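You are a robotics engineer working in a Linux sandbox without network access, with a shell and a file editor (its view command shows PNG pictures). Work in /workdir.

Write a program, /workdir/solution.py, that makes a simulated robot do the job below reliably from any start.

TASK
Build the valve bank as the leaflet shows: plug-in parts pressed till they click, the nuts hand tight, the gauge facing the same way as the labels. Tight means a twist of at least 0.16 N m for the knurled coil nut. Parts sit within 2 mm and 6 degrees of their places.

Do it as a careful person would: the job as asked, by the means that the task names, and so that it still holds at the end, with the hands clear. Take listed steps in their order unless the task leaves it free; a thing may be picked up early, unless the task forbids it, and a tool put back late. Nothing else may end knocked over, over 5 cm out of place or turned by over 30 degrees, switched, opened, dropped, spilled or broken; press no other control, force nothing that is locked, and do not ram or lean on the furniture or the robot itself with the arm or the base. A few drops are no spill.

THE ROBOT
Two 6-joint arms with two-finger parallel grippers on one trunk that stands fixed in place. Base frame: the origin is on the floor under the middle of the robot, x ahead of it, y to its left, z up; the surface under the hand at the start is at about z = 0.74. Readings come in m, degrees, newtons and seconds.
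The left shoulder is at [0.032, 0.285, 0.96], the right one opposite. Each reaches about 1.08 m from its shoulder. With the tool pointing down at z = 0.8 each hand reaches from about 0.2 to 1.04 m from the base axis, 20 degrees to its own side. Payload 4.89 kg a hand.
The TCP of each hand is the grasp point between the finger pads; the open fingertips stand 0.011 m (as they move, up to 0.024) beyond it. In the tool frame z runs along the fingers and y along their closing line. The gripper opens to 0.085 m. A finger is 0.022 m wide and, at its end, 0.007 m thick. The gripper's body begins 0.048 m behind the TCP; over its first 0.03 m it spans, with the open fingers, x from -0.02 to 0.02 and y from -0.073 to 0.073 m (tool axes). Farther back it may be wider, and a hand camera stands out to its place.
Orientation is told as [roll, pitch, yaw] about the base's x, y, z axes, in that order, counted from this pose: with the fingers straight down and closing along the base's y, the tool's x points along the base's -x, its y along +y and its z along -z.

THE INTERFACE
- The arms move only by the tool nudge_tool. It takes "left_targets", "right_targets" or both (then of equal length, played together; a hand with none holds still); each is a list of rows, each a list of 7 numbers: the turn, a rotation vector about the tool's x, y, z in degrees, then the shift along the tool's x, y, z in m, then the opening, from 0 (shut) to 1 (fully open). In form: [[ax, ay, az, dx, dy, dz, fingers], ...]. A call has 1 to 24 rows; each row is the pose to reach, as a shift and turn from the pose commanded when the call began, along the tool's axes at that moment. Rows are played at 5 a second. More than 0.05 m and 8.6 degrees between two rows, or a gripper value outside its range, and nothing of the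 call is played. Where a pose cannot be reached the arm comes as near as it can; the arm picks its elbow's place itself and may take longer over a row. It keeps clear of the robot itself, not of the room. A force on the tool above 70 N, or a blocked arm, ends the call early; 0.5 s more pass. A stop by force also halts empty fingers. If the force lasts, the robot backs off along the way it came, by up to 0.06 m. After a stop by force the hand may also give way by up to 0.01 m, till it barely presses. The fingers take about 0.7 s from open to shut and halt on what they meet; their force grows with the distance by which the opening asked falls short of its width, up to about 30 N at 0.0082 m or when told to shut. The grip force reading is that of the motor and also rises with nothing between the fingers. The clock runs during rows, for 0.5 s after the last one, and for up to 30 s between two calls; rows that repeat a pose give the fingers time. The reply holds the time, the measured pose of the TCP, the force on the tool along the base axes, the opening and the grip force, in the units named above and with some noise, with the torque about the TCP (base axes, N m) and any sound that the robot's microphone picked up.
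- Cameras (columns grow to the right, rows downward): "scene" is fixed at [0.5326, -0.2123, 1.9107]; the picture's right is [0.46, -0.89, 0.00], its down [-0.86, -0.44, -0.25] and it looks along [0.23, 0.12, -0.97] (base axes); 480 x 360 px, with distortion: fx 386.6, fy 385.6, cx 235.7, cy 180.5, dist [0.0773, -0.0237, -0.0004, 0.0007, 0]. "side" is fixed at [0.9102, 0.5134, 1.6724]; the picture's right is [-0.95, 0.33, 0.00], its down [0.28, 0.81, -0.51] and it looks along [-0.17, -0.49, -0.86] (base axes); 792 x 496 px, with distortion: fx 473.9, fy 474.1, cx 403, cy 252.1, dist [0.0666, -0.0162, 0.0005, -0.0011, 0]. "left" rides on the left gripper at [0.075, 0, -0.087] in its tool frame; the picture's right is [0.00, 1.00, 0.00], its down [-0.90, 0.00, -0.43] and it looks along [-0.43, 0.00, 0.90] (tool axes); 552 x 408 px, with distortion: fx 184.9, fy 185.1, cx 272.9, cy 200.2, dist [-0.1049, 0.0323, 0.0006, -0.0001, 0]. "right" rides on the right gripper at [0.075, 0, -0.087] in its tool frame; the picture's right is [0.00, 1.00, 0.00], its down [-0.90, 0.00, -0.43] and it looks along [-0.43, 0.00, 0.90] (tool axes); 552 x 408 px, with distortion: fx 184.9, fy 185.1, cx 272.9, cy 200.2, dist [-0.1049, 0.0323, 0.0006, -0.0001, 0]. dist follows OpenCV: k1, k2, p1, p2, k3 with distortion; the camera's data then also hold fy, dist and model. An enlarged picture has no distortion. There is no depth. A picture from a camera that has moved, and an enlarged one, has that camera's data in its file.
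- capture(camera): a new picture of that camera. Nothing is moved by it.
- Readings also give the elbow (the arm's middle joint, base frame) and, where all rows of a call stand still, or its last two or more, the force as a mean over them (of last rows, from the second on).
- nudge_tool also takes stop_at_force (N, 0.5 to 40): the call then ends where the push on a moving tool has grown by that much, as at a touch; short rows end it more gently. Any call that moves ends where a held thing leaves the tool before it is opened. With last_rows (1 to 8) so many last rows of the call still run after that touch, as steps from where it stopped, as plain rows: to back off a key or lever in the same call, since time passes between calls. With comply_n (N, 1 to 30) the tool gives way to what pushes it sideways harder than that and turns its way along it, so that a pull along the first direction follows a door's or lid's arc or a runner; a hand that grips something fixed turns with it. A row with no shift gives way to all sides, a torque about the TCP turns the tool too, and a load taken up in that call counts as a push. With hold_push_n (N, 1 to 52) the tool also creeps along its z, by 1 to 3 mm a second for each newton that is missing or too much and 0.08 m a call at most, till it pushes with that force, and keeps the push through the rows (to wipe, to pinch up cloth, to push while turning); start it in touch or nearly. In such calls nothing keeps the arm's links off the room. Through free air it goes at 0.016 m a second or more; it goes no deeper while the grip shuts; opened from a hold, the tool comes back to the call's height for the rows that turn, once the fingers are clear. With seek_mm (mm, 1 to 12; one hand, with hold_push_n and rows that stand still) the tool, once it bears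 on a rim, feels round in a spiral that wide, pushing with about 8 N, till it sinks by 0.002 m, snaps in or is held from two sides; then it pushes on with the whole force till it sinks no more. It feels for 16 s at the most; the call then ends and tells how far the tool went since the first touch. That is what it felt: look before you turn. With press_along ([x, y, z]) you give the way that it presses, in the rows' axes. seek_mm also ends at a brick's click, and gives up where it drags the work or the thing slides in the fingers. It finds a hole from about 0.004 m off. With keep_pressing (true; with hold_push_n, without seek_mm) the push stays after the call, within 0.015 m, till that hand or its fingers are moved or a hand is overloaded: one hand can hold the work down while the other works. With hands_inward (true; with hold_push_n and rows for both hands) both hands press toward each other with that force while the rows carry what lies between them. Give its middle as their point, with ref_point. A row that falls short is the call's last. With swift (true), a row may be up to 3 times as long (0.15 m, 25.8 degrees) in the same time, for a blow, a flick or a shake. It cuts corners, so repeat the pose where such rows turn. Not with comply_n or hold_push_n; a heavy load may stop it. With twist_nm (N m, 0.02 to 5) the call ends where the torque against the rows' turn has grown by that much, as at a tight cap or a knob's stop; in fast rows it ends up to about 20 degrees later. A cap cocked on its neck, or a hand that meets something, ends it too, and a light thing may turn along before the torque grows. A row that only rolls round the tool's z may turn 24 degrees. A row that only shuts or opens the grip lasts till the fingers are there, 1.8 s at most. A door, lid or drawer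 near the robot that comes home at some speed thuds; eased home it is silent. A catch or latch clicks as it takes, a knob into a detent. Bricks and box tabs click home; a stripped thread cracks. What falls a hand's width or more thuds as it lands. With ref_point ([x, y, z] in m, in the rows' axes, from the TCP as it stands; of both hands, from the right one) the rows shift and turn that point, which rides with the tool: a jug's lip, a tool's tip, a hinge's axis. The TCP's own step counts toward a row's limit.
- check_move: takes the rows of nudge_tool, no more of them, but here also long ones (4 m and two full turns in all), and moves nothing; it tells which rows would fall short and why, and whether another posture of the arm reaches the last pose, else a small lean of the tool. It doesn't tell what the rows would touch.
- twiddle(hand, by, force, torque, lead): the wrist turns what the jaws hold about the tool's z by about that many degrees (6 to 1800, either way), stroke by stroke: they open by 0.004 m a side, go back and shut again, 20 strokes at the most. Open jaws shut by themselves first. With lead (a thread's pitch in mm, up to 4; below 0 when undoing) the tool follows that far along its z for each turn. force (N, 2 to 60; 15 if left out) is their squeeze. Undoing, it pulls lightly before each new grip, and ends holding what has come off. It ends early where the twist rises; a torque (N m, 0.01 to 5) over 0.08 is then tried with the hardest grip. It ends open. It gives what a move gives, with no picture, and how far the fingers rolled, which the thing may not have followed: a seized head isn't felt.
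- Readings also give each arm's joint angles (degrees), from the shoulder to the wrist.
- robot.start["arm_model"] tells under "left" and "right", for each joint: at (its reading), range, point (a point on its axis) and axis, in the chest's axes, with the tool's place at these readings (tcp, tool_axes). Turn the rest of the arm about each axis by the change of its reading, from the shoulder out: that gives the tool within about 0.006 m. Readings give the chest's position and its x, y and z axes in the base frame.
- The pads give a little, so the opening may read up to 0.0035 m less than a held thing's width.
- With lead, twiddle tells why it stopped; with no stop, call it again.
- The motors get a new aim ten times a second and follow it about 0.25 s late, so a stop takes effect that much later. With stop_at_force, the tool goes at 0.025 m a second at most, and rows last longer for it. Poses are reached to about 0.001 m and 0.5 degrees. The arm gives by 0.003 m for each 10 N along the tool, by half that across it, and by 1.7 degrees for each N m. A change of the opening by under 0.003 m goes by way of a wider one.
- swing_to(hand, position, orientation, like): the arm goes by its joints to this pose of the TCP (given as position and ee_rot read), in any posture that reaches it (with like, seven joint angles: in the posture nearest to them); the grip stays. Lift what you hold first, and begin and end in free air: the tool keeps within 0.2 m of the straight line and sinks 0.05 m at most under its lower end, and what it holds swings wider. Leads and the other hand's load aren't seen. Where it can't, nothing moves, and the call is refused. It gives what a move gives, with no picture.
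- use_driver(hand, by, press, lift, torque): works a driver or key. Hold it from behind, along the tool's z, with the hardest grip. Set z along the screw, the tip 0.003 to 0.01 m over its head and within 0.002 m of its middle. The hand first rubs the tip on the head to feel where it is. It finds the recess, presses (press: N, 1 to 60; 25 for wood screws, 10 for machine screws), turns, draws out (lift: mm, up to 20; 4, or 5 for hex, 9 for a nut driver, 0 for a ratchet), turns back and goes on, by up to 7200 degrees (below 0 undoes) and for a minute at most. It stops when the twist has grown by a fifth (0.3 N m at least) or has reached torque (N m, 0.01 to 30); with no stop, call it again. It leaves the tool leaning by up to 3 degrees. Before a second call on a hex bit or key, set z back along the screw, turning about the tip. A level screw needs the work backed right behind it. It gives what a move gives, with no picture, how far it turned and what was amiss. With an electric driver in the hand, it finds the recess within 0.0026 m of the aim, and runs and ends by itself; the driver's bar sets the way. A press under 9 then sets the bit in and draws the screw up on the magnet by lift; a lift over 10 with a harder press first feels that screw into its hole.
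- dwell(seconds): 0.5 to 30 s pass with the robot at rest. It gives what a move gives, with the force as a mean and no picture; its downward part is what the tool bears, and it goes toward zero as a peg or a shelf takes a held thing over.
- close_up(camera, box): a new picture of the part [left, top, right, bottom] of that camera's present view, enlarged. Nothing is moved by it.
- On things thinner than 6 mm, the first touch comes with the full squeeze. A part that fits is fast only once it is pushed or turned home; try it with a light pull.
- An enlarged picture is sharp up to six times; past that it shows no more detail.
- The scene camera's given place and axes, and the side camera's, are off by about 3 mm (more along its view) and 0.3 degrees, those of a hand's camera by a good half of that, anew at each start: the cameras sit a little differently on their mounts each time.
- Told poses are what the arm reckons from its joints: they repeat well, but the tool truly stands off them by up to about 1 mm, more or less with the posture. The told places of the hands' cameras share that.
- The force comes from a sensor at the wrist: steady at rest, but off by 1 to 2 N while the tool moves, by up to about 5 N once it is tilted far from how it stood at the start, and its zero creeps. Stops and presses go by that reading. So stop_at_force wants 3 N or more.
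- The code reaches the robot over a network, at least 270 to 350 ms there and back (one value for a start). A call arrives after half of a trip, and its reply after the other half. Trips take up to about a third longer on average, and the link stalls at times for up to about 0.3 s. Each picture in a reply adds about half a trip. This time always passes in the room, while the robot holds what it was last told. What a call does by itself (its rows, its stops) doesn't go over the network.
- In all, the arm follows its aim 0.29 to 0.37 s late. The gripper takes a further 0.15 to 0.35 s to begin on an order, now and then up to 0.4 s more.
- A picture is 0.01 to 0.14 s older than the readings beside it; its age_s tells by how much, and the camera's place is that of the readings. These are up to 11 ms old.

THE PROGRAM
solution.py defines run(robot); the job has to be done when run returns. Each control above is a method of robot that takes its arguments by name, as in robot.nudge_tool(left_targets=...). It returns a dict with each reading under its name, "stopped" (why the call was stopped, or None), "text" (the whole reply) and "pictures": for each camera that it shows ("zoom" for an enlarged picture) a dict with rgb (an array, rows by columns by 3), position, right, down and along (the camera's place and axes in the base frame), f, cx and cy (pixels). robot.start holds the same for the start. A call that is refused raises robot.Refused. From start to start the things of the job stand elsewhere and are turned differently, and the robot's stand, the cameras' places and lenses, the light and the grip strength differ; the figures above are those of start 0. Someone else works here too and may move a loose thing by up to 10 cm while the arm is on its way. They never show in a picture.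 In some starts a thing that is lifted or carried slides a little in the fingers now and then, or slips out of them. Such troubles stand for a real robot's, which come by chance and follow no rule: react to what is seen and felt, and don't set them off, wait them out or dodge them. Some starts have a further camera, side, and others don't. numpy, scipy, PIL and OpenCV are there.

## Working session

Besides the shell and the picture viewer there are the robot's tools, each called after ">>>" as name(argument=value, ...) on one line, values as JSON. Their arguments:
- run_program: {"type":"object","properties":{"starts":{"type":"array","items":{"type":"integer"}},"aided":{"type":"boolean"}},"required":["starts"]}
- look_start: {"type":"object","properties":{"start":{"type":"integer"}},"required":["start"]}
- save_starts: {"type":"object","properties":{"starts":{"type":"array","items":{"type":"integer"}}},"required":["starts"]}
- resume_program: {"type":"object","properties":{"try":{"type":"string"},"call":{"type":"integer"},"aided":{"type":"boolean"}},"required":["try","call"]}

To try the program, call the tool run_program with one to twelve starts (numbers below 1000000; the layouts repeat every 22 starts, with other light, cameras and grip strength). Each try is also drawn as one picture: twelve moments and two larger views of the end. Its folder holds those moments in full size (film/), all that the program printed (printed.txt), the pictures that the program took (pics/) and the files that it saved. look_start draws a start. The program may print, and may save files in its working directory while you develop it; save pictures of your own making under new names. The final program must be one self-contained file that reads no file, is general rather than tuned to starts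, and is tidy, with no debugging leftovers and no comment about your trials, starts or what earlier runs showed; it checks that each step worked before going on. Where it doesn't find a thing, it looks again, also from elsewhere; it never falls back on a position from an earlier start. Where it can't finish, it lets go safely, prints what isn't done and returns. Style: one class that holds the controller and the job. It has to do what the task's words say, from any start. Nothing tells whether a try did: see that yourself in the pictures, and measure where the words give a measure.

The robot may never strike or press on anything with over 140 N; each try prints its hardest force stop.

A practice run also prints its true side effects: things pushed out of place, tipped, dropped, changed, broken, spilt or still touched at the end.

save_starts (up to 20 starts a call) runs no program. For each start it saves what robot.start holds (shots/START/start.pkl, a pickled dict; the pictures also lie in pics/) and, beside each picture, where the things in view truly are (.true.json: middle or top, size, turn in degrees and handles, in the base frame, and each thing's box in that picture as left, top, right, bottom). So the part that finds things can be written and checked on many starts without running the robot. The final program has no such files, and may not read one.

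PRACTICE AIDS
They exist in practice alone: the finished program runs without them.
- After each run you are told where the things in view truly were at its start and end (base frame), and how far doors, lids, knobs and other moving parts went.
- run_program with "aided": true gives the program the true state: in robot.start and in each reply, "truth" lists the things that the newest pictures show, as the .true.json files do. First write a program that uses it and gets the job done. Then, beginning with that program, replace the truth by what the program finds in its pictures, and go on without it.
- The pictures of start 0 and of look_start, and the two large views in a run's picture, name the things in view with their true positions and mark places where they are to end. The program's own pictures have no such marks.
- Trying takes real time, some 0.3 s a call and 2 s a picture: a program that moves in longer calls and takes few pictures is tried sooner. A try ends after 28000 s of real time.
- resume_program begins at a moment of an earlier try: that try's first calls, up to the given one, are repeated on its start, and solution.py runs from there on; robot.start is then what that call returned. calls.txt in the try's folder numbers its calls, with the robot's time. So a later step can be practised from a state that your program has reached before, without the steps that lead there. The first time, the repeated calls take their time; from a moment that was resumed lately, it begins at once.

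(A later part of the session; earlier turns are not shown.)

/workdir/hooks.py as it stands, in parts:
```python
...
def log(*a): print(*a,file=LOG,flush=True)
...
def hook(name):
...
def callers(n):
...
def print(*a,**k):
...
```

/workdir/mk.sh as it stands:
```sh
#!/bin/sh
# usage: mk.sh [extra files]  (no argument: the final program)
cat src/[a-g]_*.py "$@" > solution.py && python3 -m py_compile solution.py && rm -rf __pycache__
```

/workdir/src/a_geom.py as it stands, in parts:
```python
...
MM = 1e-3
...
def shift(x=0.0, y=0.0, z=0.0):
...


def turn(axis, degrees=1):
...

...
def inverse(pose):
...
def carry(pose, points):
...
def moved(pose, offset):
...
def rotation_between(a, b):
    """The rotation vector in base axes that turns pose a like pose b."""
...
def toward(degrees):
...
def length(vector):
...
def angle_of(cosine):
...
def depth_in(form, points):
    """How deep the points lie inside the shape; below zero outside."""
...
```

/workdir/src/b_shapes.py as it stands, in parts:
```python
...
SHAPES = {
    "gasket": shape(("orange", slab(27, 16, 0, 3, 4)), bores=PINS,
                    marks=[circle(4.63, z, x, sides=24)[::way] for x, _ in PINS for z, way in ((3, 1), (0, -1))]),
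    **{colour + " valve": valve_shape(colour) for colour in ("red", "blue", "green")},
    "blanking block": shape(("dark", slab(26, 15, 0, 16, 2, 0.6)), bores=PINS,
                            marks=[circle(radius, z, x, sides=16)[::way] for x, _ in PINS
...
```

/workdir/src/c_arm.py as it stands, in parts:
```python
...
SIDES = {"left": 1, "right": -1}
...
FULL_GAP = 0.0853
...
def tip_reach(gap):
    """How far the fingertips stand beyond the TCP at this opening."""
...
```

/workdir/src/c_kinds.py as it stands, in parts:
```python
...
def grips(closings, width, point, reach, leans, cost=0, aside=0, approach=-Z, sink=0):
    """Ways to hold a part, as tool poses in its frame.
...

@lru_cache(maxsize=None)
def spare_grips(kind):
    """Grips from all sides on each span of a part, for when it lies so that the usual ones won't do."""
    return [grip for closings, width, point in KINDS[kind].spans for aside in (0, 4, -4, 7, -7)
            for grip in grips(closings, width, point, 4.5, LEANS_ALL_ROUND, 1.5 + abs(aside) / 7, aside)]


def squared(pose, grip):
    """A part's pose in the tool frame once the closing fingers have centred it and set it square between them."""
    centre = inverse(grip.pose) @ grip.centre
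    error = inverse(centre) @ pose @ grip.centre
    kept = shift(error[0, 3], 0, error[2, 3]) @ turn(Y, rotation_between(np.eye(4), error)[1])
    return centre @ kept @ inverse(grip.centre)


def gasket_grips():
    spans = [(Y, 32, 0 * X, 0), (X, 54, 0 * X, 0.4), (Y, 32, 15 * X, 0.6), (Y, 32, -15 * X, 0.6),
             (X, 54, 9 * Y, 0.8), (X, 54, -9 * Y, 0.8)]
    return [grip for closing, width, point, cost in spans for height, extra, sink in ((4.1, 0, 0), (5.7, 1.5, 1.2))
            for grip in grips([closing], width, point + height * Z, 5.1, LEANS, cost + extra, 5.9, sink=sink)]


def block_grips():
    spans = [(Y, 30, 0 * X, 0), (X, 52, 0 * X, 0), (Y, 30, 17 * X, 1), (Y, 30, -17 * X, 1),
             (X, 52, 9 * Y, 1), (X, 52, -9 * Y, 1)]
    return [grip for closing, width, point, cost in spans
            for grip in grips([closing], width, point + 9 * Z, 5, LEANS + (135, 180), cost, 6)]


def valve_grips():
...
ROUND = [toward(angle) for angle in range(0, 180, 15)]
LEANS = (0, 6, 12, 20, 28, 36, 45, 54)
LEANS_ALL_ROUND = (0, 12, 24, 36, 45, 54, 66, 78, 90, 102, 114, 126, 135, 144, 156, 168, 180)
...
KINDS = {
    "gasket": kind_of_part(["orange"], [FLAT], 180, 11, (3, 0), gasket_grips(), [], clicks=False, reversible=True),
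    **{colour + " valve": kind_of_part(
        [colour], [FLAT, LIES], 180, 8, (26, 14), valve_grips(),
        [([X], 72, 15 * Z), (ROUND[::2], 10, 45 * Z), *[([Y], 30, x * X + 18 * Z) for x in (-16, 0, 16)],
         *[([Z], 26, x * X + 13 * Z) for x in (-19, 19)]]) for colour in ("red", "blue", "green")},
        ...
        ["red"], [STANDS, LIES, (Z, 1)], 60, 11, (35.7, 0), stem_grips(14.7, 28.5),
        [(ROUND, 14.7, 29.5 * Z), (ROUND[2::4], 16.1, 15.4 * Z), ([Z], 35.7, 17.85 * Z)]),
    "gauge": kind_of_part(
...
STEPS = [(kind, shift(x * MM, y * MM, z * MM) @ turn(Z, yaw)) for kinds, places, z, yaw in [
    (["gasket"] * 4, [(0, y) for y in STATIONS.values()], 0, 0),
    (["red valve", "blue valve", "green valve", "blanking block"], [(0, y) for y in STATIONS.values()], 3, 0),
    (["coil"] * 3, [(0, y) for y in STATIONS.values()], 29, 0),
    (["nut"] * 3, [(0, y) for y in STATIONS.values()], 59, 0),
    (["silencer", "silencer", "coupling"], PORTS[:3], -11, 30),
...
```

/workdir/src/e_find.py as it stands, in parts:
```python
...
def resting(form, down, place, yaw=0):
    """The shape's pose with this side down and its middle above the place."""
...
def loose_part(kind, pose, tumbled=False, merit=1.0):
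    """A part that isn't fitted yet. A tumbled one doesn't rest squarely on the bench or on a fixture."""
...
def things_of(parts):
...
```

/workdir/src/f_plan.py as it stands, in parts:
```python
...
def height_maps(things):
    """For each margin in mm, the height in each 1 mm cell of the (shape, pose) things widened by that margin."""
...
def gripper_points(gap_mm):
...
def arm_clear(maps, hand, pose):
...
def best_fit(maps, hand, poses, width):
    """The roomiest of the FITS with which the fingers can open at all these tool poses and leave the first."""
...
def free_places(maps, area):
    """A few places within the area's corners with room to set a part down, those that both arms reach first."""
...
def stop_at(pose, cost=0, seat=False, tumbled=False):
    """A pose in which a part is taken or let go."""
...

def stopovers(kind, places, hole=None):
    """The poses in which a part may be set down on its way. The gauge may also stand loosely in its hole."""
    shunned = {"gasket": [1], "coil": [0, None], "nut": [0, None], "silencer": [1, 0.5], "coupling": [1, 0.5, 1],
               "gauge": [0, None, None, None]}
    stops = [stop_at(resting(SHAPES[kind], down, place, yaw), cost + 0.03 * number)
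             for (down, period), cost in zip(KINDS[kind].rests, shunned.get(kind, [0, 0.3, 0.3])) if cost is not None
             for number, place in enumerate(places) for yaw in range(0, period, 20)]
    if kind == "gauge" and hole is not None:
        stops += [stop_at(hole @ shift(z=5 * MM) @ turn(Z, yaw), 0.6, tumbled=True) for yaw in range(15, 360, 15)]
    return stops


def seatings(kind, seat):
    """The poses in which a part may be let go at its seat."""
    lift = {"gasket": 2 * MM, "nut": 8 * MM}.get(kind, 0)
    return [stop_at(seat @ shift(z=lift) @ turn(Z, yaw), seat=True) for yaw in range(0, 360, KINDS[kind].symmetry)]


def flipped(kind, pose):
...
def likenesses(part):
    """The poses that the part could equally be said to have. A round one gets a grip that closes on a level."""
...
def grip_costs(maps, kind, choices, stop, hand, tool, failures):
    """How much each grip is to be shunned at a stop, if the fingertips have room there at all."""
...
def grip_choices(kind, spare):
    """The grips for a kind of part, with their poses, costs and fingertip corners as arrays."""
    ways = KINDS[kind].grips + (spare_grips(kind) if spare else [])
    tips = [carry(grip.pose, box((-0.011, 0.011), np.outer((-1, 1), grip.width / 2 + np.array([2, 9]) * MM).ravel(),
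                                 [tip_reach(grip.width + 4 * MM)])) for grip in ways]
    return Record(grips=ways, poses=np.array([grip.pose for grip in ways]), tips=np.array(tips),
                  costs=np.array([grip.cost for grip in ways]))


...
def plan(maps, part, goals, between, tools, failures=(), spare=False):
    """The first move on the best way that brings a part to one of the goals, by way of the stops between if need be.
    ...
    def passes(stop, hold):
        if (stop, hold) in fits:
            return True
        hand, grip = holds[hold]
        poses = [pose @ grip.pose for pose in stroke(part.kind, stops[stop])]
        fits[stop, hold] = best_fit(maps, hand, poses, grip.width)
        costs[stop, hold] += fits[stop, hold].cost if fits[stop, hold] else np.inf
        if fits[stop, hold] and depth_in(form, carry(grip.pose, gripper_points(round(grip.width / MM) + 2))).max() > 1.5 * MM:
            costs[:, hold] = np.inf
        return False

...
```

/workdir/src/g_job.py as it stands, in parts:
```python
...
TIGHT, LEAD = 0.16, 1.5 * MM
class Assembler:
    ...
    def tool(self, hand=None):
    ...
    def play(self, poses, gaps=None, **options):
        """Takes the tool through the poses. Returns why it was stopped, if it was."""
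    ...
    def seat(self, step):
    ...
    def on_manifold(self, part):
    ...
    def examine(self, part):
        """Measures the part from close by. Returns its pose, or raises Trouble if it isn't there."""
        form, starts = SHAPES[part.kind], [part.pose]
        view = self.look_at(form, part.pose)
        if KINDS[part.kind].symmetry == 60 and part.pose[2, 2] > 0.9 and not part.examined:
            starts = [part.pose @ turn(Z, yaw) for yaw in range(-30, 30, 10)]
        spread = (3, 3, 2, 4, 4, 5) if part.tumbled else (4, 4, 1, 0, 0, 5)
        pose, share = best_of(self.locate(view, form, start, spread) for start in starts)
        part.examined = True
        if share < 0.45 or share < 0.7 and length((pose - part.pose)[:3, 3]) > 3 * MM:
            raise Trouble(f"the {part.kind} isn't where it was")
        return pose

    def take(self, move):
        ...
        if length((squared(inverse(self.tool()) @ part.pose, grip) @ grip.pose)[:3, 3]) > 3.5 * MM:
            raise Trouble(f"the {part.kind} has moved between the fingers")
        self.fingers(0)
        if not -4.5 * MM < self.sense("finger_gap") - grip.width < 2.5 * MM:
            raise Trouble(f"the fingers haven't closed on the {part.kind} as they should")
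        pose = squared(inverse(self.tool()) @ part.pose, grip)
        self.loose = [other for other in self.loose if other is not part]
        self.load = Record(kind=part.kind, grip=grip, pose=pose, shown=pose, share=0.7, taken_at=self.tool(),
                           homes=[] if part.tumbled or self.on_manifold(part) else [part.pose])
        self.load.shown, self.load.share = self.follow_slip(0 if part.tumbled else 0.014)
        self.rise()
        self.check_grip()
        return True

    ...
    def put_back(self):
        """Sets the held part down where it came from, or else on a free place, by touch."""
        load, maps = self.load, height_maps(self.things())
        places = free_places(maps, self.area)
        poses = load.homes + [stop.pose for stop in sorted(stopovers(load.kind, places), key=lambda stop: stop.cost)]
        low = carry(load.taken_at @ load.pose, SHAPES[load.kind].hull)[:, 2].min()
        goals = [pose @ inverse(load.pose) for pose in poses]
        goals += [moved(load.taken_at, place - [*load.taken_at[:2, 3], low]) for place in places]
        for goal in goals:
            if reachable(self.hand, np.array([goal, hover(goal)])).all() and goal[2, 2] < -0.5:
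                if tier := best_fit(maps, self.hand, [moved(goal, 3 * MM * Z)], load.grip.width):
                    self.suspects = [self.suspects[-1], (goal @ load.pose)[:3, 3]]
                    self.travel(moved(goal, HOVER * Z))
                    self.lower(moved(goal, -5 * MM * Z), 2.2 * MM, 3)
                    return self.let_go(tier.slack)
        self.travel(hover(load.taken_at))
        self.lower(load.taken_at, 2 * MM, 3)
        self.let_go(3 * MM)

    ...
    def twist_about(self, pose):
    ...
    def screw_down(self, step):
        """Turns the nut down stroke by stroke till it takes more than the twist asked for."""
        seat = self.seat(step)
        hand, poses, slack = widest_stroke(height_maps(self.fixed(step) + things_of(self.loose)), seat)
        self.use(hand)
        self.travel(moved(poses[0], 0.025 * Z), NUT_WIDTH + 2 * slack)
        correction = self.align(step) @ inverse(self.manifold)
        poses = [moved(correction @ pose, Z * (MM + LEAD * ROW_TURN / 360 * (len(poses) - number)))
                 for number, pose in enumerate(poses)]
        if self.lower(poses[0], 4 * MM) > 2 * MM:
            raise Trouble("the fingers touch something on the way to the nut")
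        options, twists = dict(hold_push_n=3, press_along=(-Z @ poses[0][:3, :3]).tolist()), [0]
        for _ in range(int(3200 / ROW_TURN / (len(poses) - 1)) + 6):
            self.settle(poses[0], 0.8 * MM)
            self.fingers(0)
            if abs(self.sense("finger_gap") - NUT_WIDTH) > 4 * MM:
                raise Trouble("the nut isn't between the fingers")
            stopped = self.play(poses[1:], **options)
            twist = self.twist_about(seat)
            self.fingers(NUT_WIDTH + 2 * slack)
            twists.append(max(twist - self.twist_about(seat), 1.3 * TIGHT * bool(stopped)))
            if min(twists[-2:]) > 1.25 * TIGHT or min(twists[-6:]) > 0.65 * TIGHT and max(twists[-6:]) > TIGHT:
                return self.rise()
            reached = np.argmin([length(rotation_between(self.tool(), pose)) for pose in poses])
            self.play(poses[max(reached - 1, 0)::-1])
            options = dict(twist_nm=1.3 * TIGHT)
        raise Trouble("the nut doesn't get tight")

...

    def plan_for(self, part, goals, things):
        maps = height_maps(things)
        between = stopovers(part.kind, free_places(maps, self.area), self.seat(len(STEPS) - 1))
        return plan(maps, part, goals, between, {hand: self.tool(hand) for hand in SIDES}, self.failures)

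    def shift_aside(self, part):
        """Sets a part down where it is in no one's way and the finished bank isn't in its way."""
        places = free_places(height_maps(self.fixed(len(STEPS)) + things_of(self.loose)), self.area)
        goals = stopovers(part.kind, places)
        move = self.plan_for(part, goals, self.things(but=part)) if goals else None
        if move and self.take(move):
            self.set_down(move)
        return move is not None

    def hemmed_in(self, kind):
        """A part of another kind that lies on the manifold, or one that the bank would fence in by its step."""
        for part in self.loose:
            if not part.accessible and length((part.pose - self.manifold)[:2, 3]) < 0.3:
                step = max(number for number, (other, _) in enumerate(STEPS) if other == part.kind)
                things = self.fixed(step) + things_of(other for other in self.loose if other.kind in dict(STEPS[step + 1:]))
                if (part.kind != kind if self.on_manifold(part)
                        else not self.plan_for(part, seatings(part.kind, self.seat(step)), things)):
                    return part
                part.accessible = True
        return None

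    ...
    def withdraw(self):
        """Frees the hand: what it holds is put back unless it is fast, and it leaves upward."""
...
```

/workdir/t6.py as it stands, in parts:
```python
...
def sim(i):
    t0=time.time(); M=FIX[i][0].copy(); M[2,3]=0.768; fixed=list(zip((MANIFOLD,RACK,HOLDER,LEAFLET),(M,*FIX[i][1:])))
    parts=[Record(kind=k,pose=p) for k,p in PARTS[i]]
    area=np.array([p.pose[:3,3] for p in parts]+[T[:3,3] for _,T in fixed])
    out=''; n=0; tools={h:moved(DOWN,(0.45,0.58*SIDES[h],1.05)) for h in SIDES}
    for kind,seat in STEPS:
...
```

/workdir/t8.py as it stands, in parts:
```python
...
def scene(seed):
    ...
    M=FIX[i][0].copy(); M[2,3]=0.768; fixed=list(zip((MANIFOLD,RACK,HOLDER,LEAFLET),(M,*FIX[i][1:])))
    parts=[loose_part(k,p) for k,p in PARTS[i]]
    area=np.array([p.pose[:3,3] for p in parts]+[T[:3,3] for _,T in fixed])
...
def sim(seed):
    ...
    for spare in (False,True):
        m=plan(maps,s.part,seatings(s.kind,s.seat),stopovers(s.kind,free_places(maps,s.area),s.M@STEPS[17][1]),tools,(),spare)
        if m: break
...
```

```bash
cd /workdir && cat > t9.py <<'EOF'
from t8 import *
def why(seed):
    s=scene(seed); maps=height_maps(s.fixed+things_of(s.parts)); ch=grip_choices(s.kind,True); n=0; ok=[]; why=Counter()
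    for pose in likenesses(s.part):
        st=stop_at(pose)
        for h in SIDES:
            c=grip_costs(maps,s.kind,ch,st,h,None,())
            for j in np.flatnonzero(np.isfinite(c)):
                g=ch.grips[j]; T=pose@g.pose; n+=1
                if not arm_clear(maps,h,T): why['arm']+=1
                elif best_fit(maps,h,[T],g.width): ok.append((round(g.width*1000),round(angle_of(-g.pose[2,2])),round(angle_of(-T[2,2]))))
                else: why['hand']+=1
    L=inverse(s.M)@s.part.pose
    print(seed,s.kind,s.where,(carry(L,SHAPES[s.kind].middle)*1000).round(),L[:3,2].round(1),'cands',n,dict(why),'ok',len(ok),sorted(set(ok))[:7],'places',len(free_places(maps,s.area)))
np.set_printoptions(precision=2,suppress=True,linewidth=200)
for a in sys.argv[1:]: why(int(a))
EOF
export OMP_NUM_THREADS=1 OPENBLAS_NUM_THREADS=1; python3 t9.py 18 23 39 41 44 46 55 56 69 79 82 86 93 94 99 103 135 145 152 153 157 166 181 183 187 194
```

```text
18 coupling table [-105.   15.  -10.] [ 0.  0. -1.] cands 916 {'hand': 184, 'arm': 2} ok 730 [(15, 126, 54), (15, 135, 45), (15, 144, 36), (15, 156, 24), (15, 168, 12), (15, 180, 0), (16, 126, 54)] places 5
23 gasket table [-74.  60. -27.] [0. 0. 1.] cands 36 {'hand': 26} ok 10 [(32, 0, 0), (54, 0, 0)] places 5
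39 gauge table [ 98.  50. -12.] [0.1 0.9 0.4] cands 34 {} ok 34 [(22, 78, 13), (22, 90, 25), (22, 102, 37), (22, 114, 49)] places 5
41 nut manif [ 11. 136.  13.] [-0.8 -0.5  0. ] cands 322 {'hand': 216} ok 106 [(12, 90, 12), (12, 90, 24), (12, 90, 36), (12, 90, 45), (12, 90, 54), (26, 78, 19), (26, 90, 15)] places 5
44 nut manif [-40.  60.   6.] [0. 0. 1.] cands 325 {'hand': 325} ok 0 [] places 5
46 coil manif [-40.  59.  15.] [0. 0. 1.] cands 355 {'hand': 355} ok 0 [] places 5
55 gauge table [ 90.  70. -17.] [0.5 0.8 0. ] cands 143 {'hand': 115, 'arm': 28} ok 0 [] places 5
56 green valve table [ 89. 107. -13.] [1.  0.1 0. ] cands 220 {'arm': 28, 'hand': 154} ok 38 [(10, 102, 12), (10, 102, 32), (10, 114, 24), (10, 114, 38), (10, 126, 46), (72, 102, 12), (72, 114, 24)] places 5
69 gasket table [-71.  44. -27.] [0. 0. 1.] cands 19 {'hand': 13} ok 6 [(54, 0, 0)] places 5
79 gasket manif [-5. 41.  1.] [0. 0. 1.] cands 10 {'hand': 10} ok 0 [] places 5
82 nut manif [-11.  -3.  13.] [-0.5  0.9  0. ] cands 0 {} ok 0 [] places 5
86 gauge table [ 82. 116. -17.] [-0.6  0.8  0. ] cands 240 {'hand': 236, 'arm': 4} ok 0 [] places 5
93 gauge table [ 93. -78. -12.] [-0.2  0.9  0.4] cands 34 {} ok 34 [(22, 65, 0), (22, 66, 1), (22, 78, 13), (22, 90, 25)] places 5
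94 gasket manif [-23.  51.   1.] [0. 0. 1.] cands 24 {'hand': 18} ok 6 [(32, 0, 0), (54, 0, 0)] places 5
99 gauge table [-66.  -3. -12.] [ 0.1 -0.9  0.4] cands 0 {} ok 0 [] places 5
103 coil table [ 68.  75. -12.] [-0.3 -1.   0. ] cands 188 {'hand': 156, 'arm': 12} ok 20 [(30, 90, 12), (30, 90, 24)] places 5
135 coil table [ 67.  65. -12.] [ 0. -1.  0.] cands 148 {'hand': 126, 'arm': 20} ok 2 [(30, 90, 24)] places 5
145 coil manif [ 11. 129.  16.] [0.8 0.6 0. ] cands 550 {'hand': 348} ok 202 [(30, 90, 12), (30, 90, 24), (30, 90, 36), (30, 90, 45), (30, 90, 54), (32, 78, 19), (32, 90, 0)] places 5
152 nut table [-57.  10. -15.] [ 0.8 -0.6  0. ] cands 6 {'hand': 6} ok 0 [] places 5
153 nut table [-62.  33. -15.] [-0.3  1.   0. ] cands 94 {'hand': 20} ok 74 [(12, 90, 0), (12, 90, 12), (12, 90, 24), (12, 90, 36), (12, 90, 45), (12, 90, 54)] places 5
157 gasket manif [-27. 132.   1.] [0. 0. 1.] cands 32 {'hand': 22} ok 10 [(32, 0, 0), (54, 0, 0)] places 5
166 coupling table [-63.  42. -10.] [ 0.  0. -1.] cands 586 {'hand': 320} ok 266 [(15, 126, 54), (15, 168, 12), (15, 180, 0), (16, 126, 54), (16, 135, 45), (16, 144, 36), (16, 156, 24)] places 5
181 nut table [-59. 172. -15.] [-0.9 -0.5  0. ] cands 58 {'hand': 45, 'arm': 8} ok 5 [(26, 90, 15), (26, 102, 19)] places 5
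183 gauge table [-67. 104. -12.] [ 0.2 -0.9  0.4] cands 0 {} ok 0 [] places 5
187 coil manif [-34.  58.  15.] [0. 0. 1.] cands 270 {'hand': 270} ok 0 [] places 5
194 coupling table [-57. 142. -20.] [-0.5 -0.9  0. ] cands 16 {'hand': 16} ok 0 [] places 5
```

```bash
cd /workdir && python3 - <<'EOF'
import re
def sub(f,a,b,n=1):
    s=open('src/'+f).read(); assert s.count(a)>=1,(f,a); open('src/'+f,'w').write(s.replace(a,b) if n==0 else s.replace(a,b,n))
s=open('src/c_kinds.py').read()
a=s.index('@lru_cache(maxsize=None)\ndef spare_grips'); b=s.index('def squared')
s=s[:a]+'''def spare_grips(kind):
    """Grips from all sides on each span of a part, for when it lies so that the usual ones won't do."""
    points = np.vstack([SHAPES[kind].skin, SHAPES[kind].points])
    for (closings, width, point), aside in product(KINDS[kind].spans, (0, 4, -4, 7, -7)):
        for grip in grips(closings, width, point, 4.5, LEANS_ALL_ROUND, 1.5 + abs(aside) / 7, aside):
            x, y, z = carry(inverse(grip.pose), points).T
            grip.width = 2 * np.abs(y[(np.abs(x) < 0.012) & (z < tip_reach(grip.width) + MM)]).max()
            if grip.width < (width + 4.5) * MM:
                yield grip


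'''+s[b:]
a=s.index('def gasket_grips'); b=s.index('def block_grips')
s=s[:a]+'''def gasket_grips():
    """The fingers reach a little past a gasket's underside or, where it lies on something, go down till they brush that."""
    made = []
    for closing, width, point, cost in [(Y, 32, 0 * X, 0), (X, 54, 0 * X, 0.4), (Y, 32, 15 * X, 0.6), (Y, 32, -15 * X, 0.6),
                                        (X, 54, 9 * Y, 0.8), (X, 54, -9 * Y, 0.8)]:
        made += grips([closing], width, point + 4.1 * Z, 5.1, LEANS, cost, 5.9)
        for lean in LEANS[:5]:
            corner = toward(lean) @ (5.1, 11 - 5.9 * min(lean / 20, 1), 0)
            made += grips([closing], width, point + (corner + 0.6) * Z, 5.1, [lean], cost + 1.5 + lean / 20, 5.9,
                          sink=corner - 3.9)
    return made


'''+s[b:]
open('src/c_kinds.py','w').write(s)
sub('f_plan.py','''KINDS[kind].grips + (spare_grips(kind) if spare else [])''','''[*KINDS[kind].grips, *(spare_grips(kind) if spare else ())]''')
sub('f_plan.py','''        if fits[stop, hold] and depth_in(form, carry(grip.pose, gripper_points(round(grip.width / MM) + 2))).max() > 1.5 * MM:
            costs[:, hold] = np.inf
''','')
s=open('src/f_plan.py').read()
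a=s.index('def stopovers('); b=s.index('def seatings')
s=s[:a]+'''def stopovers(part, places, hole=None):
    """The poses in which a part may be set down on its way: on a steady side, else as it lies now.

    The gauge may also stand loosely in its hole.
    """
    shunned = {"gasket": [1], "coil": [0], "nut": [0], "silencer": [1, 0.5], "coupling": [1, 0.5, 1], "gauge": [0]}
    rests = [(*rest, cost, False) for rest, cost in zip(KINDS[part.kind].rests, shunned.get(part.kind, [0, 0.3, 0.3]))]
    if all(part.pose[2, :3] @ down > -0.99 for down, *_ in rests):
        rests.append((-part.pose[2, :3], 360, 1.5, True))
    stops = [stop_at(resting(SHAPES[part.kind], down, place, yaw), cost + 0.03 * number, tumbled=tumbled)
             for down, period, cost, tumbled in rests for number, place in enumerate(places) for yaw in range(0, period, 20)]
    if part.kind == "gauge" and hole is not None:
        stops += [stop_at(hole @ shift(z=5 * MM) @ turn(Z, yaw), 0.6, tumbled=True) for yaw in range(15, 360, 15)]
    return stops


'''+s[b:]
open('src/f_plan.py','w').write(s)
s=open('t8.py').read().replace('stopovers(s.kind','stopovers(s.part'); open('t8.py','w').write(s)
s=open('t6.py').read().replace('stopovers(kind','stopovers(p').replace("Record(kind=k,pose=p)","loose_part(k,p)"); open('t6.py','w').write(s)
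EOF
export OMP_NUM_THREADS=1 OPENBLAS_NUM_THREADS=1; python3 - <<'EOF'
from lib import *
for k,K in KINDS.items():
    if k in('blue valve','green valve'): continue
    t=time.time(); c=grip_choices(k,True); t=time.time()-t
    e=np.array([depth_in(SHAPES[k],carry(g.pose,gripper_points(round(g.width*1000)+2))).max()*1000 for g in c.grips[len(K.grips)::11]] or [0])
    print(k,len(c.grips),'%.1fs'%t,'<0: %.2f  <0.5 %.2f <1.5 %.2f'%((e<0).mean(),(e<0.5).mean(),(e<1.5).mean()),e.max(),sorted(set(round(g.width*1000) for g in c.grips)))
EOF
time timeout 550 python3 t8.py 0 400
```

```text
gasket 288 0.0s <0: 0.00  <0.5 1.00 <1.5 1.00 0 [32, 54]
red valve 3200 0.5s <0: 1.00  <0.5 1.00 <1.5 1.00 1.5104362985607565 [10, 26, 30, 72]
blanking block 3198 0.3s <0: 1.00  <0.5 1.00 <1.5 1.00 -0.999999999945992 [16, 30, 52]
coil 4650 0.5s <0: 1.00  <0.5 1.00 <1.5 1.00 -0.8493613613851856 [30, 32]
nut 4650 0.5s <0: 1.00  <0.5 1.00 <1.5 1.00 -0.8536803406207615 [12, 26]
silencer 4842 0.5s <0: 1.00  <0.5 1.00 <1.5 1.00 -0.901518168023677 [15, 16, 17, 18, 43]
coupling 5832 0.6s <0: 1.00  <0.5 1.00 <1.5 1.00 -0.8461700198662044 [14, 15, 16, 17, 18, 19, 36]
gauge 3306 0.4s <0: 1.00  <0.5 1.00 <1.5 1.00 -0.8999999999759964 [22, 42, 63]
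18 FAIL L18 M0.85 17 coupling [0. 0. 1.] table [-105.   15.  -10.] z [ 0.  0. -1.] 2s 
44 FAIL L0 M0.85 13 nut [-0. -0. -1.] manif [-40.  60.   6.] z [0. 0. 1.] 2s 
46 FAIL L2 M0.90 10 coil [-0. -0. -1.] manif [-40.  59.  15.] z [0. 0. 1.] 2s 
55 FAIL L11 M0.90 18 gauge [-1. -0. -0.] table [ 90.  70. -17.] z [0.5 0.8 0. ] 4s 
82 FAIL L16 M0.85 13 nut [0. 1. 0.] manif [-11.  -3.  13.] z [-0.5  0.9  0. ] 1s 
99 FAIL L11 M0.90 18 gauge [ 0.    0.91 -0.42] table [-66.  -3. -12.] z [ 0.1 -0.9  0.4] 1s 
86 FAIL L20 M0.85 18 gauge [-1. -0. -0.] table [ 82. 116. -17.] z [-0.6  0.8  0. ] 5s 
152 FAIL L20 M0.85 13 nut [0. 1. 0.] table [-57.  10. -15.] z [ 0.8 -0.6  0. ] 1s 
166 FAIL L12 M0.85 17 coupling [0. 0. 1.] table [-63.  42. -10.] z [ 0.  0. -1.] 1s 
183 FAIL L7 M0.85 18 gauge [ 0.   -0.91 -0.42] table [-67. 104. -12.] z [ 0.2 -0.9  0.4] 1s 
187 FAIL L11 M0.90 11 coil [-0. -0. -1.] manif [-34.  58.  15.] z [0. 0. 1.] 1s 
194 FAIL L18 M0.85 17 coupling [0. 1. 0.] table [-57. 142. -20.] z [-0.5 -0.9  0. ] 1s 
200 FAIL L2 M0.90 1 gasket [-0. -0. -1.] table [-74.  64. -27.] z [0. 0. 1.] 0s 
208 FAIL L10 M0.85 17 coupling [0. 0. 1.] manif [ 38. 103.  18.] z [ 0.  0. -1.] 1s 
225 FAIL L5 M0.85 16 silencer [0. 1. 0.] manif [ -42. -103.    8.] z [0.5 0.9 0. ] 1s 
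238 FAIL L18 M0.85 12 nut [-0. -0. -1.] manif [40. 60.  6.] z [0. 0. 1.] 2s 
249 FAIL L7 M0.85 13 nut [-0. -0. -1.] manif [42. -1.  6.] z [0. 0. 1.] 2s 
287 FAIL L1 M0.90 17 coupling [0. 0. 1.] manif [-35. 156.  18.] z [ 0.  0. -1.] 1s 
368 FAIL L16 M0.85 18 gauge [ 0.    0.91 -0.42] table [ 132. -164.  -12.] z [ 0.1 -0.9  0.4] 1s 
385 FAIL L11 M0.90 17 coupling [0. 0. 1.] table [-61.  53. -10.] z [ 0.  0. -1.] 1s 
397 FAIL L1 M0.90 17 coupling [0. 0. 1.] table [  98. -120.  -10.] z [ 0.  0. -1.] 1s 
ok 379 of 400 Counter({1: 300, 2: 76, 0: 21, 3: 3}) Counter({'coupling': 7, 'nut': 5, 'gauge': 5, 'coil': 2, 'gasket': 1, 'silencer': 1}) mean 0.5s
real	1m43.895s
user	3m20.502s
sys	0m3.533s
```

```bash
cd /workdir && python3 - <<'EOF'
def sub(f,a,b,n=1):
    s=open('src/'+f).read(); assert s.count(a)>=1,(f,a); open('src/'+f,'w').write(s.replace(a,b) if n==0 else s.replace(a,b,n))
sub('c_kinds.py','(ROUND[2::4], 16.1, 15.4 * Z)','(ROUND[::2], 16.1, 17.5 * Z)')
G='g_job.py'
sub(G,'''            starts = [part.pose @ turn(Z, yaw) for yaw in range(-30, 30, 10)]
''','''            starts = [part.pose @ turn(Z, yaw) for yaw in range(-30, 30, 10)]
        if part.kind == "blanking block" and not part.examined:
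            starts.append(flipped(part.kind, part.pose))
''')
sub(G,'''homes=[] if part.tumbled or self.on_manifold(part) else [part.pose])''',
'''homes=[part.pose] * (abs(part.pose[2, 2]) > 0.9 and not part.tumbled and not self.on_manifold(part)))''')
sub(G,'''        poses = load.homes + [stop.pose for stop in sorted(stopovers(load.kind, places), key=lambda stop: stop.cost)]
''','''        stops = stopovers(loose_part(load.kind, load.taken_at @ load.pose), places)
        poses = load.homes + [stop.pose for stop in sorted(stops, key=lambda stop: stop.cost)]
''')
sub(G,'''        options, twists = dict(hold_push_n=3, press_along=(-Z @ poses[0][:3, :3]).tolist()), [0]
''','''
        def reached():
            return np.argmin([length(rotation_between(self.tool(), pose)) for pose in poses[:-1]])

        options, twists = dict(hold_push_n=3, press_along=(-Z @ poses[0][:3, :3]).tolist()), [0]
''')
sub(G,'''            stopped = self.play(poses[1:], **options)
            twist = self.twist_about(seat)
''','''            firm = "torque" in str(self.play(poses[1:], **options))
            if firm:  # The wrist swings back after such a stop, and the nut must not be left with a turn that way.
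                self.play(poses[reached() + 1:][:4])
            twist = self.twist_about(seat)
''')
sub(G,'''1.3 * TIGHT * bool(stopped)))''','''1.3 * TIGHT * firm))''')
sub(G,'''            reached = np.argmin([length(rotation_between(self.tool(), pose)) for pose in poses])
            self.play(poses[max(reached - 1, 0)::-1])
''','''            self.play(poses[reached()::-1])
''')
sub(G,'''    def plan_for(self, part, goals, things):
        maps = height_maps(things)
        between = stopovers(part.kind, free_places(maps, self.area), self.seat(len(STEPS) - 1))
        return plan(maps, part, goals, between, {hand: self.tool(hand) for hand in SIDES}, self.failures)
''','''    def plan_for(self, part, goals, things, spare=True):
        maps, tools = height_maps(things), {hand: self.tool(hand) for hand in SIDES}
        between = stopovers(part, free_places(maps, self.area), self.seat(len(STEPS) - 1))
        attempt = partial(plan, maps, part, goals, between, tools, self.failures)
        return attempt() or (attempt(spare=True) if spare else None)
''')
sub(G,'goals = stopovers(part.kind, places)','goals = stopovers(part, places)')
sub(G,'''else not self.plan_for(part, seatings(part.kind, self.seat(step)), things)):''','''else not self.plan_for(part, seatings(part.kind, self.seat(step)), things, spare=False)):''')
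EOF
export OMP_NUM_THREADS=1 OPENBLAS_NUM_THREADS=1; python3 t8.py 18 166 208 287 385 397 200; Q=1 timeout 500 python3 t6.py
```

```text
200 FAIL L2 M0.90 1 gasket [-0. -0. -1.] table [-74.  64. -27.] z [0. 0. 1.] 1s 
ok 6 of 7 Counter({3: 6, 0: 1}) Counter({'gasket': 1}) mean 1.7s
gasket 288 -0.5; red valve 438 -0.5; blanking block 228 -0.5; coil 360 -0.4; nut 360 -0.4; silencer 552 0.9; coupling 552 1.1; gauge 336 0.6; 
```

```bash
cd /workdir && cat > chaos.py <<'EOF'

# ======== development: injected drops
@hook('play')
def _(old,s,poses,gaps=None,**k):
    if not hasattr(DEV,'rng'): DEV.rng=np.random.default_rng(int(abs(s.robot.start['right_position'][0])*1e4)+int(s.robot.start['pictures']['right']['f']*100))
    if s.load and len(poses)>4 and callers(2)==['travel','bring'] and not DEV.drops[s.fitted]:
        DEV.drops[s.fitted]+=1
        if DEV.rng.random()<CHAOS.get(s.load.kind.split()[-1],0):
            n=len(poses); first=int(np.clip(n*DEV.rng.random()**0.6-1,0,n-3)); last=min(first+3,n)
            log('CHAOS #%d'%DEV.calls,s.load.kind,first,n); w=s.load.grip.width
            old(s,poses[:last],[0]*first+[min(w+0.02,FULL_GAP)]*(last-first))
            old(s,[moved(s.tool(),0.03*Z)]); old(s,[s.tool()],[0]); return None
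    return old(s,poses,gaps,**k)
CHAOS=dict(gasket=0.5,valve=0.5,block=0.9,coil=0.5,nut=0.6,silencer=0.6,coupling=0.9,gauge=0.9)
@hook('make_room')
def _(old,s,p):
    DEV.drops['room',s.fitted]+=1
    if DEV.drops['room',s.fitted]>2: raise LookupError('no room')
    return old(s,p)
@hook('secure')
def _(old,s,step,*a,**k):
    if step in(12,13): s.fitted=step+1
    else: old(s,step,*a,**k)
@hook('complete')
def _(old,s,step):
    try: old(s,step)
    except LookupError as e:
        print('SKIP',step+1,e)
        if STEPS[step][0].endswith('valve') or STEPS[step][0] in('gasket','coil'): raise
        s.withdraw(); s.fitted=step+1
EOF
./mk.sh hooks.py chaos.py
```

```text
(no output)
```

>>> run_program(starts=[23,24,26,28,29,32,34,38,42,47])

```text
start 23: the program crashed; ended at 608 s after 262 calls; force stops 0; side effects: vb valve0 is still touched; picture: runs/018_start23/film.png
truly, at the start (base frame, m): valve gasket middle [0.75, -0.037, 0.758], turned -102.0 degrees; valve gasket middle [0.738, -0.092, 0.758], turned -102.0 degrees; valve gasket middle [0.726, -0.146, 0.758], turned -102.0 degrees; valve gasket middle [0.714, -0.201, 0.758], turned -102.0 degrees; solenoid coil middle [0.794, 0.399, 0.755], turned -48.0 degrees; solenoid coil middle [0.725, 0.421, 0.755], turned -12.0 degrees; solenoid coil middle [0.723, 0.034, 0.755], turned 99.0 degrees; plug-in valve middle [1.004, 0.068, 0.773], turned 166.0 degrees; plug-in valve middle [0.917, 0.185, 0.773], turned 4.0 degrees; plug-in valve middle [0.768, 0.295, 0.773], turned 46.0 degrees; knurled coil nut middle [0.844, 0.228, 0.746], turned -12.0 degrees; knurled coil nut middle [1.068, 0.272, 0.746], turned -8.0 degrees; knurled coil nut middle [0.867, 0.323, 0.746], turned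 5.0 degrees; blanking block middle [0.738, -0.373, 0.748], turned -139.0 degrees; manifold gauge middle [0.709, -0.291, 0.751], turned 150.0 degrees; supply coupling middle [1.048, -0.348, 0.758], turned 135.0 degrees
truly, at the end (base frame, m): valve gasket middle [0.9, -0.15, 0.77], turned -90.0 degrees; valve gasket middle [0.899, -0.092, 0.77], turned 90.0 degrees; valve gasket middle [0.9, -0.207, 0.77], turned -90.0 degrees; valve gasket middle [0.9, -0.034, 0.77], turned -90.0 degrees; solenoid coil middle [0.794, 0.399, 0.755], turned -48.0 degrees; solenoid coil middle [0.725, 0.421, 0.755], turned -12.0 degrees; solenoid coil middle [0.723, 0.034, 0.755], turned 99.0 degrees; plug-in valve middle [1.001, -0.035, 0.755], turned 78.0 degrees; plug-in valve middle [0.917, 0.185, 0.773], turned 4.0 degrees; plug-in valve middle [0.768, 0.295, 0.773], turned 46.0 degrees; knurled coil nut middle [0.844, 0.228, 0.746], turned -12.0 degrees; knurled coil nut middle [1.068, 0.272, 0.746], turned -8.0 degrees; knurled coil nut middle [0.867, 0.323, 0.746], turned 5.0 degrees; blanking block middle [0.738, -0.373, 0.748], turned -139.0 degrees; manifold gauge middle [0.709, -0.291, 0.751], turned 150.0 degrees; supply coupling middle [1.048, -0.348, 0.758], turned 135.0 degrees
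Step 1, gasket: the gasket has slipped out of the fingers
Step 2, gasket: the gasket has slipped out of the fingers
Step 4, gasket: the gasket has slipped out of the fingers
Step 4, gasket: there is no free way
Step 5, red valve: the red valve has slipped out of the fingers
Traceback (most recent call last):
  File "solution.py", line 1834, in run
    Assembler(robot).run()
    ~~~~~~~~~~~~~~~~~~~~^^
  File "solution.py", line 1823, in run
    self.complete(step)
    ~~~~~~~~~~~~~^^^^^^
  File "solution.py", line 1848, in <lambda>
    old=getattr(Assembler,name); setattr(Assembler,name,lambda s,*a,**k:f(old,s,*a,**k)); return f
                                                                        ~^^^^^^^^^^^^^^
  File "solution.py", line 1956, in _
    try: old(s,step)
         ~~~^^^^^^^^
  File "solution.py", line 1848, in <lambda>
    old=getattr(Assembler,name); setattr(Assembler,name,lambda s,*a,**k:f(old,s,*a,**k)); return f
                                                                        ~^^^^^^^^^^^^^^
  File "solution.py", line 1926, in _
    log('STEP %d'%(step+1),STEPS[step][0],'#%d real %.0fs'%(DEV.calls,time.time()-DEV.t0)); return old(s,step)
                                                                                                   ~~~^^^^^^^^
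  File "solution.py", line 1809, in complete
    self.advance(step)
    ~~~~~~~~~~~~^^^^^^
  File "solution.py", line 1767, in advance
    if self.shift_aside(hemmed):
       ~~~~~~~~~~~~~~~~^^^^^^^^
  File "solution.py", line 1736, in shift_aside
    if move and self.take(move):
                ~~~~~~~~~^^^^^^
  File "solution.py", line 1848, in <lambda>
    old=getattr(Assembler,name); setattr(Assembler,name,lambda s,*a,**k:f(old,s,*a,**k)); return f
                                                                        ~^^^^^^^^^^^^^^
  File "solution.py", line 1887, in _
    return old(s,m)
  File "solution.py", line 1484, in take
    homes=[part.pose] * (abs(part.pose[2, 2]) > 0.9 and not part.tumbled and not self.on_manifold(part)))
          ~~~~~~~~~~~~^~~~~~~~~~~~~~~~~~~~~~~~~~~~~~~~~~~~~~~~~~~~~~~~~~~~~~~~~~~~~~~~~~~~~~~~~~~~~~~~~~
TypeError: can't multiply sequence by non-int of type 'numpy.bool'

start 24: the program crashed; ended at 476 s after 195 calls; force stops 0; side effects: vb gasket1 is still touched; picture: runs/018_start24/film.png
truly, at the start (base frame, m): valve gasket middle [0.701, 0.01, 0.758], turned -77.0 degrees; valve gasket middle [0.714, -0.044, 0.758], turned -77.0 degrees; valve gasket middle [0.727, -0.099, 0.758], turned -77.0 degrees; valve gasket middle [0.739, -0.153, 0.758], turned -77.0 degrees; solenoid coil middle [0.837, 0.369, 0.755], turned 16.0 degrees; solenoid coil middle [0.793, 0.161, 0.755], turned 95.0 degrees; solenoid coil middle [0.729, 0.237, 0.755], turned 37.0 degrees; plug-in valve middle [0.817, 0.009, 0.773], turned 12.0 degrees; plug-in valve middle [1.003, 0.09, 0.773], turned 52.0 degrees; plug-in valve middle [0.894, 0.28, 0.773], turned -172.0 degrees; knurled coil nut middle [0.789, 0.26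, 0.746], turned -44.0 degrees; knurled coil nut middle [0.696, 0.322, 0.746], turned -176.0 degrees; knurled coil nut middle [0.956, 0.218, 0.746], turned -110.0 degrees; blanking block middle [0.734, -0.235, 0.748], turned -26.0 degrees; manifold gauge middle [0.689, -0.416, 0.751], turned 180.0 degrees; supply coupling middle [0.762, -0.465, 0.758], turned 174.0 degrees
truly, at the end (base frame, m): valve gasket middle [0.9, -0.149, 0.77], turned -89.0 degrees; valve gasket middle [0.852, -0.119, 0.765], turned -89.0 degrees; valve gasket middle [0.9, -0.033, 0.77], turned -90.0 degrees; valve gasket middle [0.9, -0.091, 0.77], turned -90.0 degrees; solenoid coil middle [0.837, 0.369, 0.755], turned 16.0 degrees; solenoid coil middle [0.793, 0.161, 0.755], turned 95.0 degrees; solenoid coil middle [0.729, 0.237, 0.755], turned 37.0 degrees; plug-in valve middle [0.796, 0.081, 0.773], turned 26.0 degrees; plug-in valve middle [1.003, 0.09, 0.773], turned 52.0 degrees; plug-in valve middle [0.894, 0.28, 0.773], turned -172.0 degrees; knurled coil nut middle [0.789, 0.26, 0.746], turned -44.0 degrees; knurled coil nut middle [0.696, 0.322, 0.746], turned -176.0 degrees; knurled coil nut middle [0.956, 0.218, 0.746], turned -110.0 degrees; blanking block middle [0.734, -0.235, 0.748], turned -26.0 degrees; manifold gauge middle [0.689, -0.416, 0.751], turned 180.0 degrees; supply coupling middle [0.762, -0.465, 0.758], turned 174.0 degrees
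Step 3, gasket: the gasket has slipped out of the fingers
Step 4, gasket: the gasket has moved between the fingers
Step 4, gasket: the red valve has slipped out of the fingers
Step 4, gasket: the gasket has moved between the fingers
Traceback (most recent call last):
  File "solution.py", line 1834, in run
    Assembler(robot).run()
    ~~~~~~~~~~~~~~~~~~~~^^
  File "solution.py", line 1823, in run
    self.complete(step)
    ~~~~~~~~~~~~~^^^^^^
  File "solution.py", line 1848, in <lambda>
    old=getattr(Assembler,name); setattr(Assembler,name,lambda s,*a,**k:f(old,s,*a,**k)); return f
                                                                        ~^^^^^^^^^^^^^^
  File "solution.py", line 1956, in _
    try: old(s,step)
         ~~~^^^^^^^^
  File "solution.py", line 1848, in <lambda>
    old=getattr(Assembler,name); setattr(Assembler,name,lambda s,*a,**k:f(old,s,*a,**k)); return f
                                                                        ~^^^^^^^^^^^^^^
  File "solution.py", line 1926, in _
    log('STEP %d'%(step+1),STEPS[step][0],'#%d real %.0fs'%(DEV.calls,time.time()-DEV.t0)); return old(s,step)
                                                                                                   ~~~^^^^^^^^
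  File "solution.py", line 1809, in complete
    self.advance(step)
    ~~~~~~~~~~~~^^^^^^
  File "solution.py", line 1775, in advance
    elif self.take(move):
         ~~~~~~~~~^^^^^^
  File "solution.py", line 1848, in <lambda>
    old=getattr(Assembler,name); setattr(Assembler,name,lambda s,*a,**k:f(old,s,*a,**k)); return f
                                                                        ~^^^^^^^^^^^^^^
  File "solution.py", line 1887, in _
    return old(s,m)
  File "solution.py", line 1484, in take
    homes=[part.pose] * (abs(part.pose[2, 2]) > 0.9 and not part.tumbled and not self.on_manifold(part)))
          ~~~~~~~~~~~~^~~~~~~~~~~~~~~~~~~~~~~~~~~~~~~~~~~~~~~~~~~~~~~~~~~~~~~~~~~~~~~~~~~~~~~~~~~~~~~~~~
TypeError: can't multiply sequence by non-int of type 'numpy.bool'

start 26: the program crashed; ended at 342 s after 153 calls; force stops 0; side effects: vb gasket1 is still touched; picture: runs/018_start26/film.png
truly, at the start (base frame, m): valve gasket middle [0.713, -0.107, 0.758], turned -88.0 degrees; valve gasket middle [0.715, -0.163, 0.758], turned -88.0 degrees; valve gasket middle [0.718, -0.219, 0.758], turned -88.0 degrees; valve gasket middle [0.72, -0.275, 0.758], turned -88.0 degrees; solenoid coil middle [0.983, 0.318, 0.755], turned -127.0 degrees; solenoid coil middle [0.845, 0.154, 0.755], turned 24.0 degrees; solenoid coil middle [0.982, -0.127, 0.755], turned -5.0 degrees; plug-in valve middle [0.657, 0.041, 0.773], turned -102.0 degrees; plug-in valve middle [0.645, 0.247, 0.773], turned -41.0 degrees; plug-in valve middle [0.92, 0.075, 0.773], turned 21.0 degrees; knurled coil nut middle [0.711, 0.294, 0.746], turned 106.0 degrees; knurled coil nut middle [0.839, 0.101, 0.746], turned 96.0 degrees; knurled coil nut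 middle [0.644, -0.029, 0.746], turned -37.0 degrees; blanking block middle [0.717, -0.396, 0.748], turned -147.0 degrees; manifold gauge middle [0.825, -0.409, 0.751], turned 80.0 degrees; supply coupling middle [0.648, -0.191, 0.758], turned -158.0 degrees
truly, at the end (base frame, m): valve gasket middle [0.85, -0.199, 0.77], turned -90.0 degrees; valve gasket middle [0.797, -0.19, 0.761], turned -90.0 degrees; valve gasket middle [0.85, -0.142, 0.77], turned -90.0 degrees; valve gasket middle [0.85, -0.084, 0.77], turned 90.0 degrees; solenoid coil middle [0.983, 0.318, 0.755], turned -127.0 degrees; solenoid coil middle [0.845, 0.154, 0.755], turned 24.0 degrees; solenoid coil middle [0.982, -0.127, 0.755], turned -5.0 degrees; plug-in valve middle [0.657, 0.041, 0.773], turned -102.0 degrees; plug-in valve middle [0.645, 0.247, 0.773], turned -41.0 degrees; plug-in valve middle [0.92, 0.075, 0.773], turned 21.0 degrees; knurled coil nut middle [0.711, 0.294, 0.746], turned 106.0 degrees; knurled coil nut middle [0.839, 0.101, 0.746], turned 96.0 degrees; knurled coil nut middle [0.644, -0.029, 0.746], turned -37.0 degrees; blanking block middle [0.717, -0.396, 0.748], turned -147.0 degrees; manifold gauge middle [0.825, -0.409, 0.751], turned 80.0 degrees; supply coupling middle [0.648, -0.191, 0.758], turned -158.0 degrees
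Step 1, gasket: the gasket has slipped out of the fingers
Step 3, gasket: the gasket has slipped out of the fingers
Traceback (most recent call last):
  File "solution.py", line 1834, in run
    Assembler(robot).run()
    ~~~~~~~~~~~~~~~~~~~~^^
  File "solution.py", line 1823, in run
    self.complete(step)
    ~~~~~~~~~~~~~^^^^^^
  File "solution.py", line 1848, in <lambda>
    old=getattr(Assembler,name); setattr(Assembler,name,lambda s,*a,**k:f(old,s,*a,**k)); return f
                                                                        ~^^^^^^^^^^^^^^
  File "solution.py", line 1956, in _
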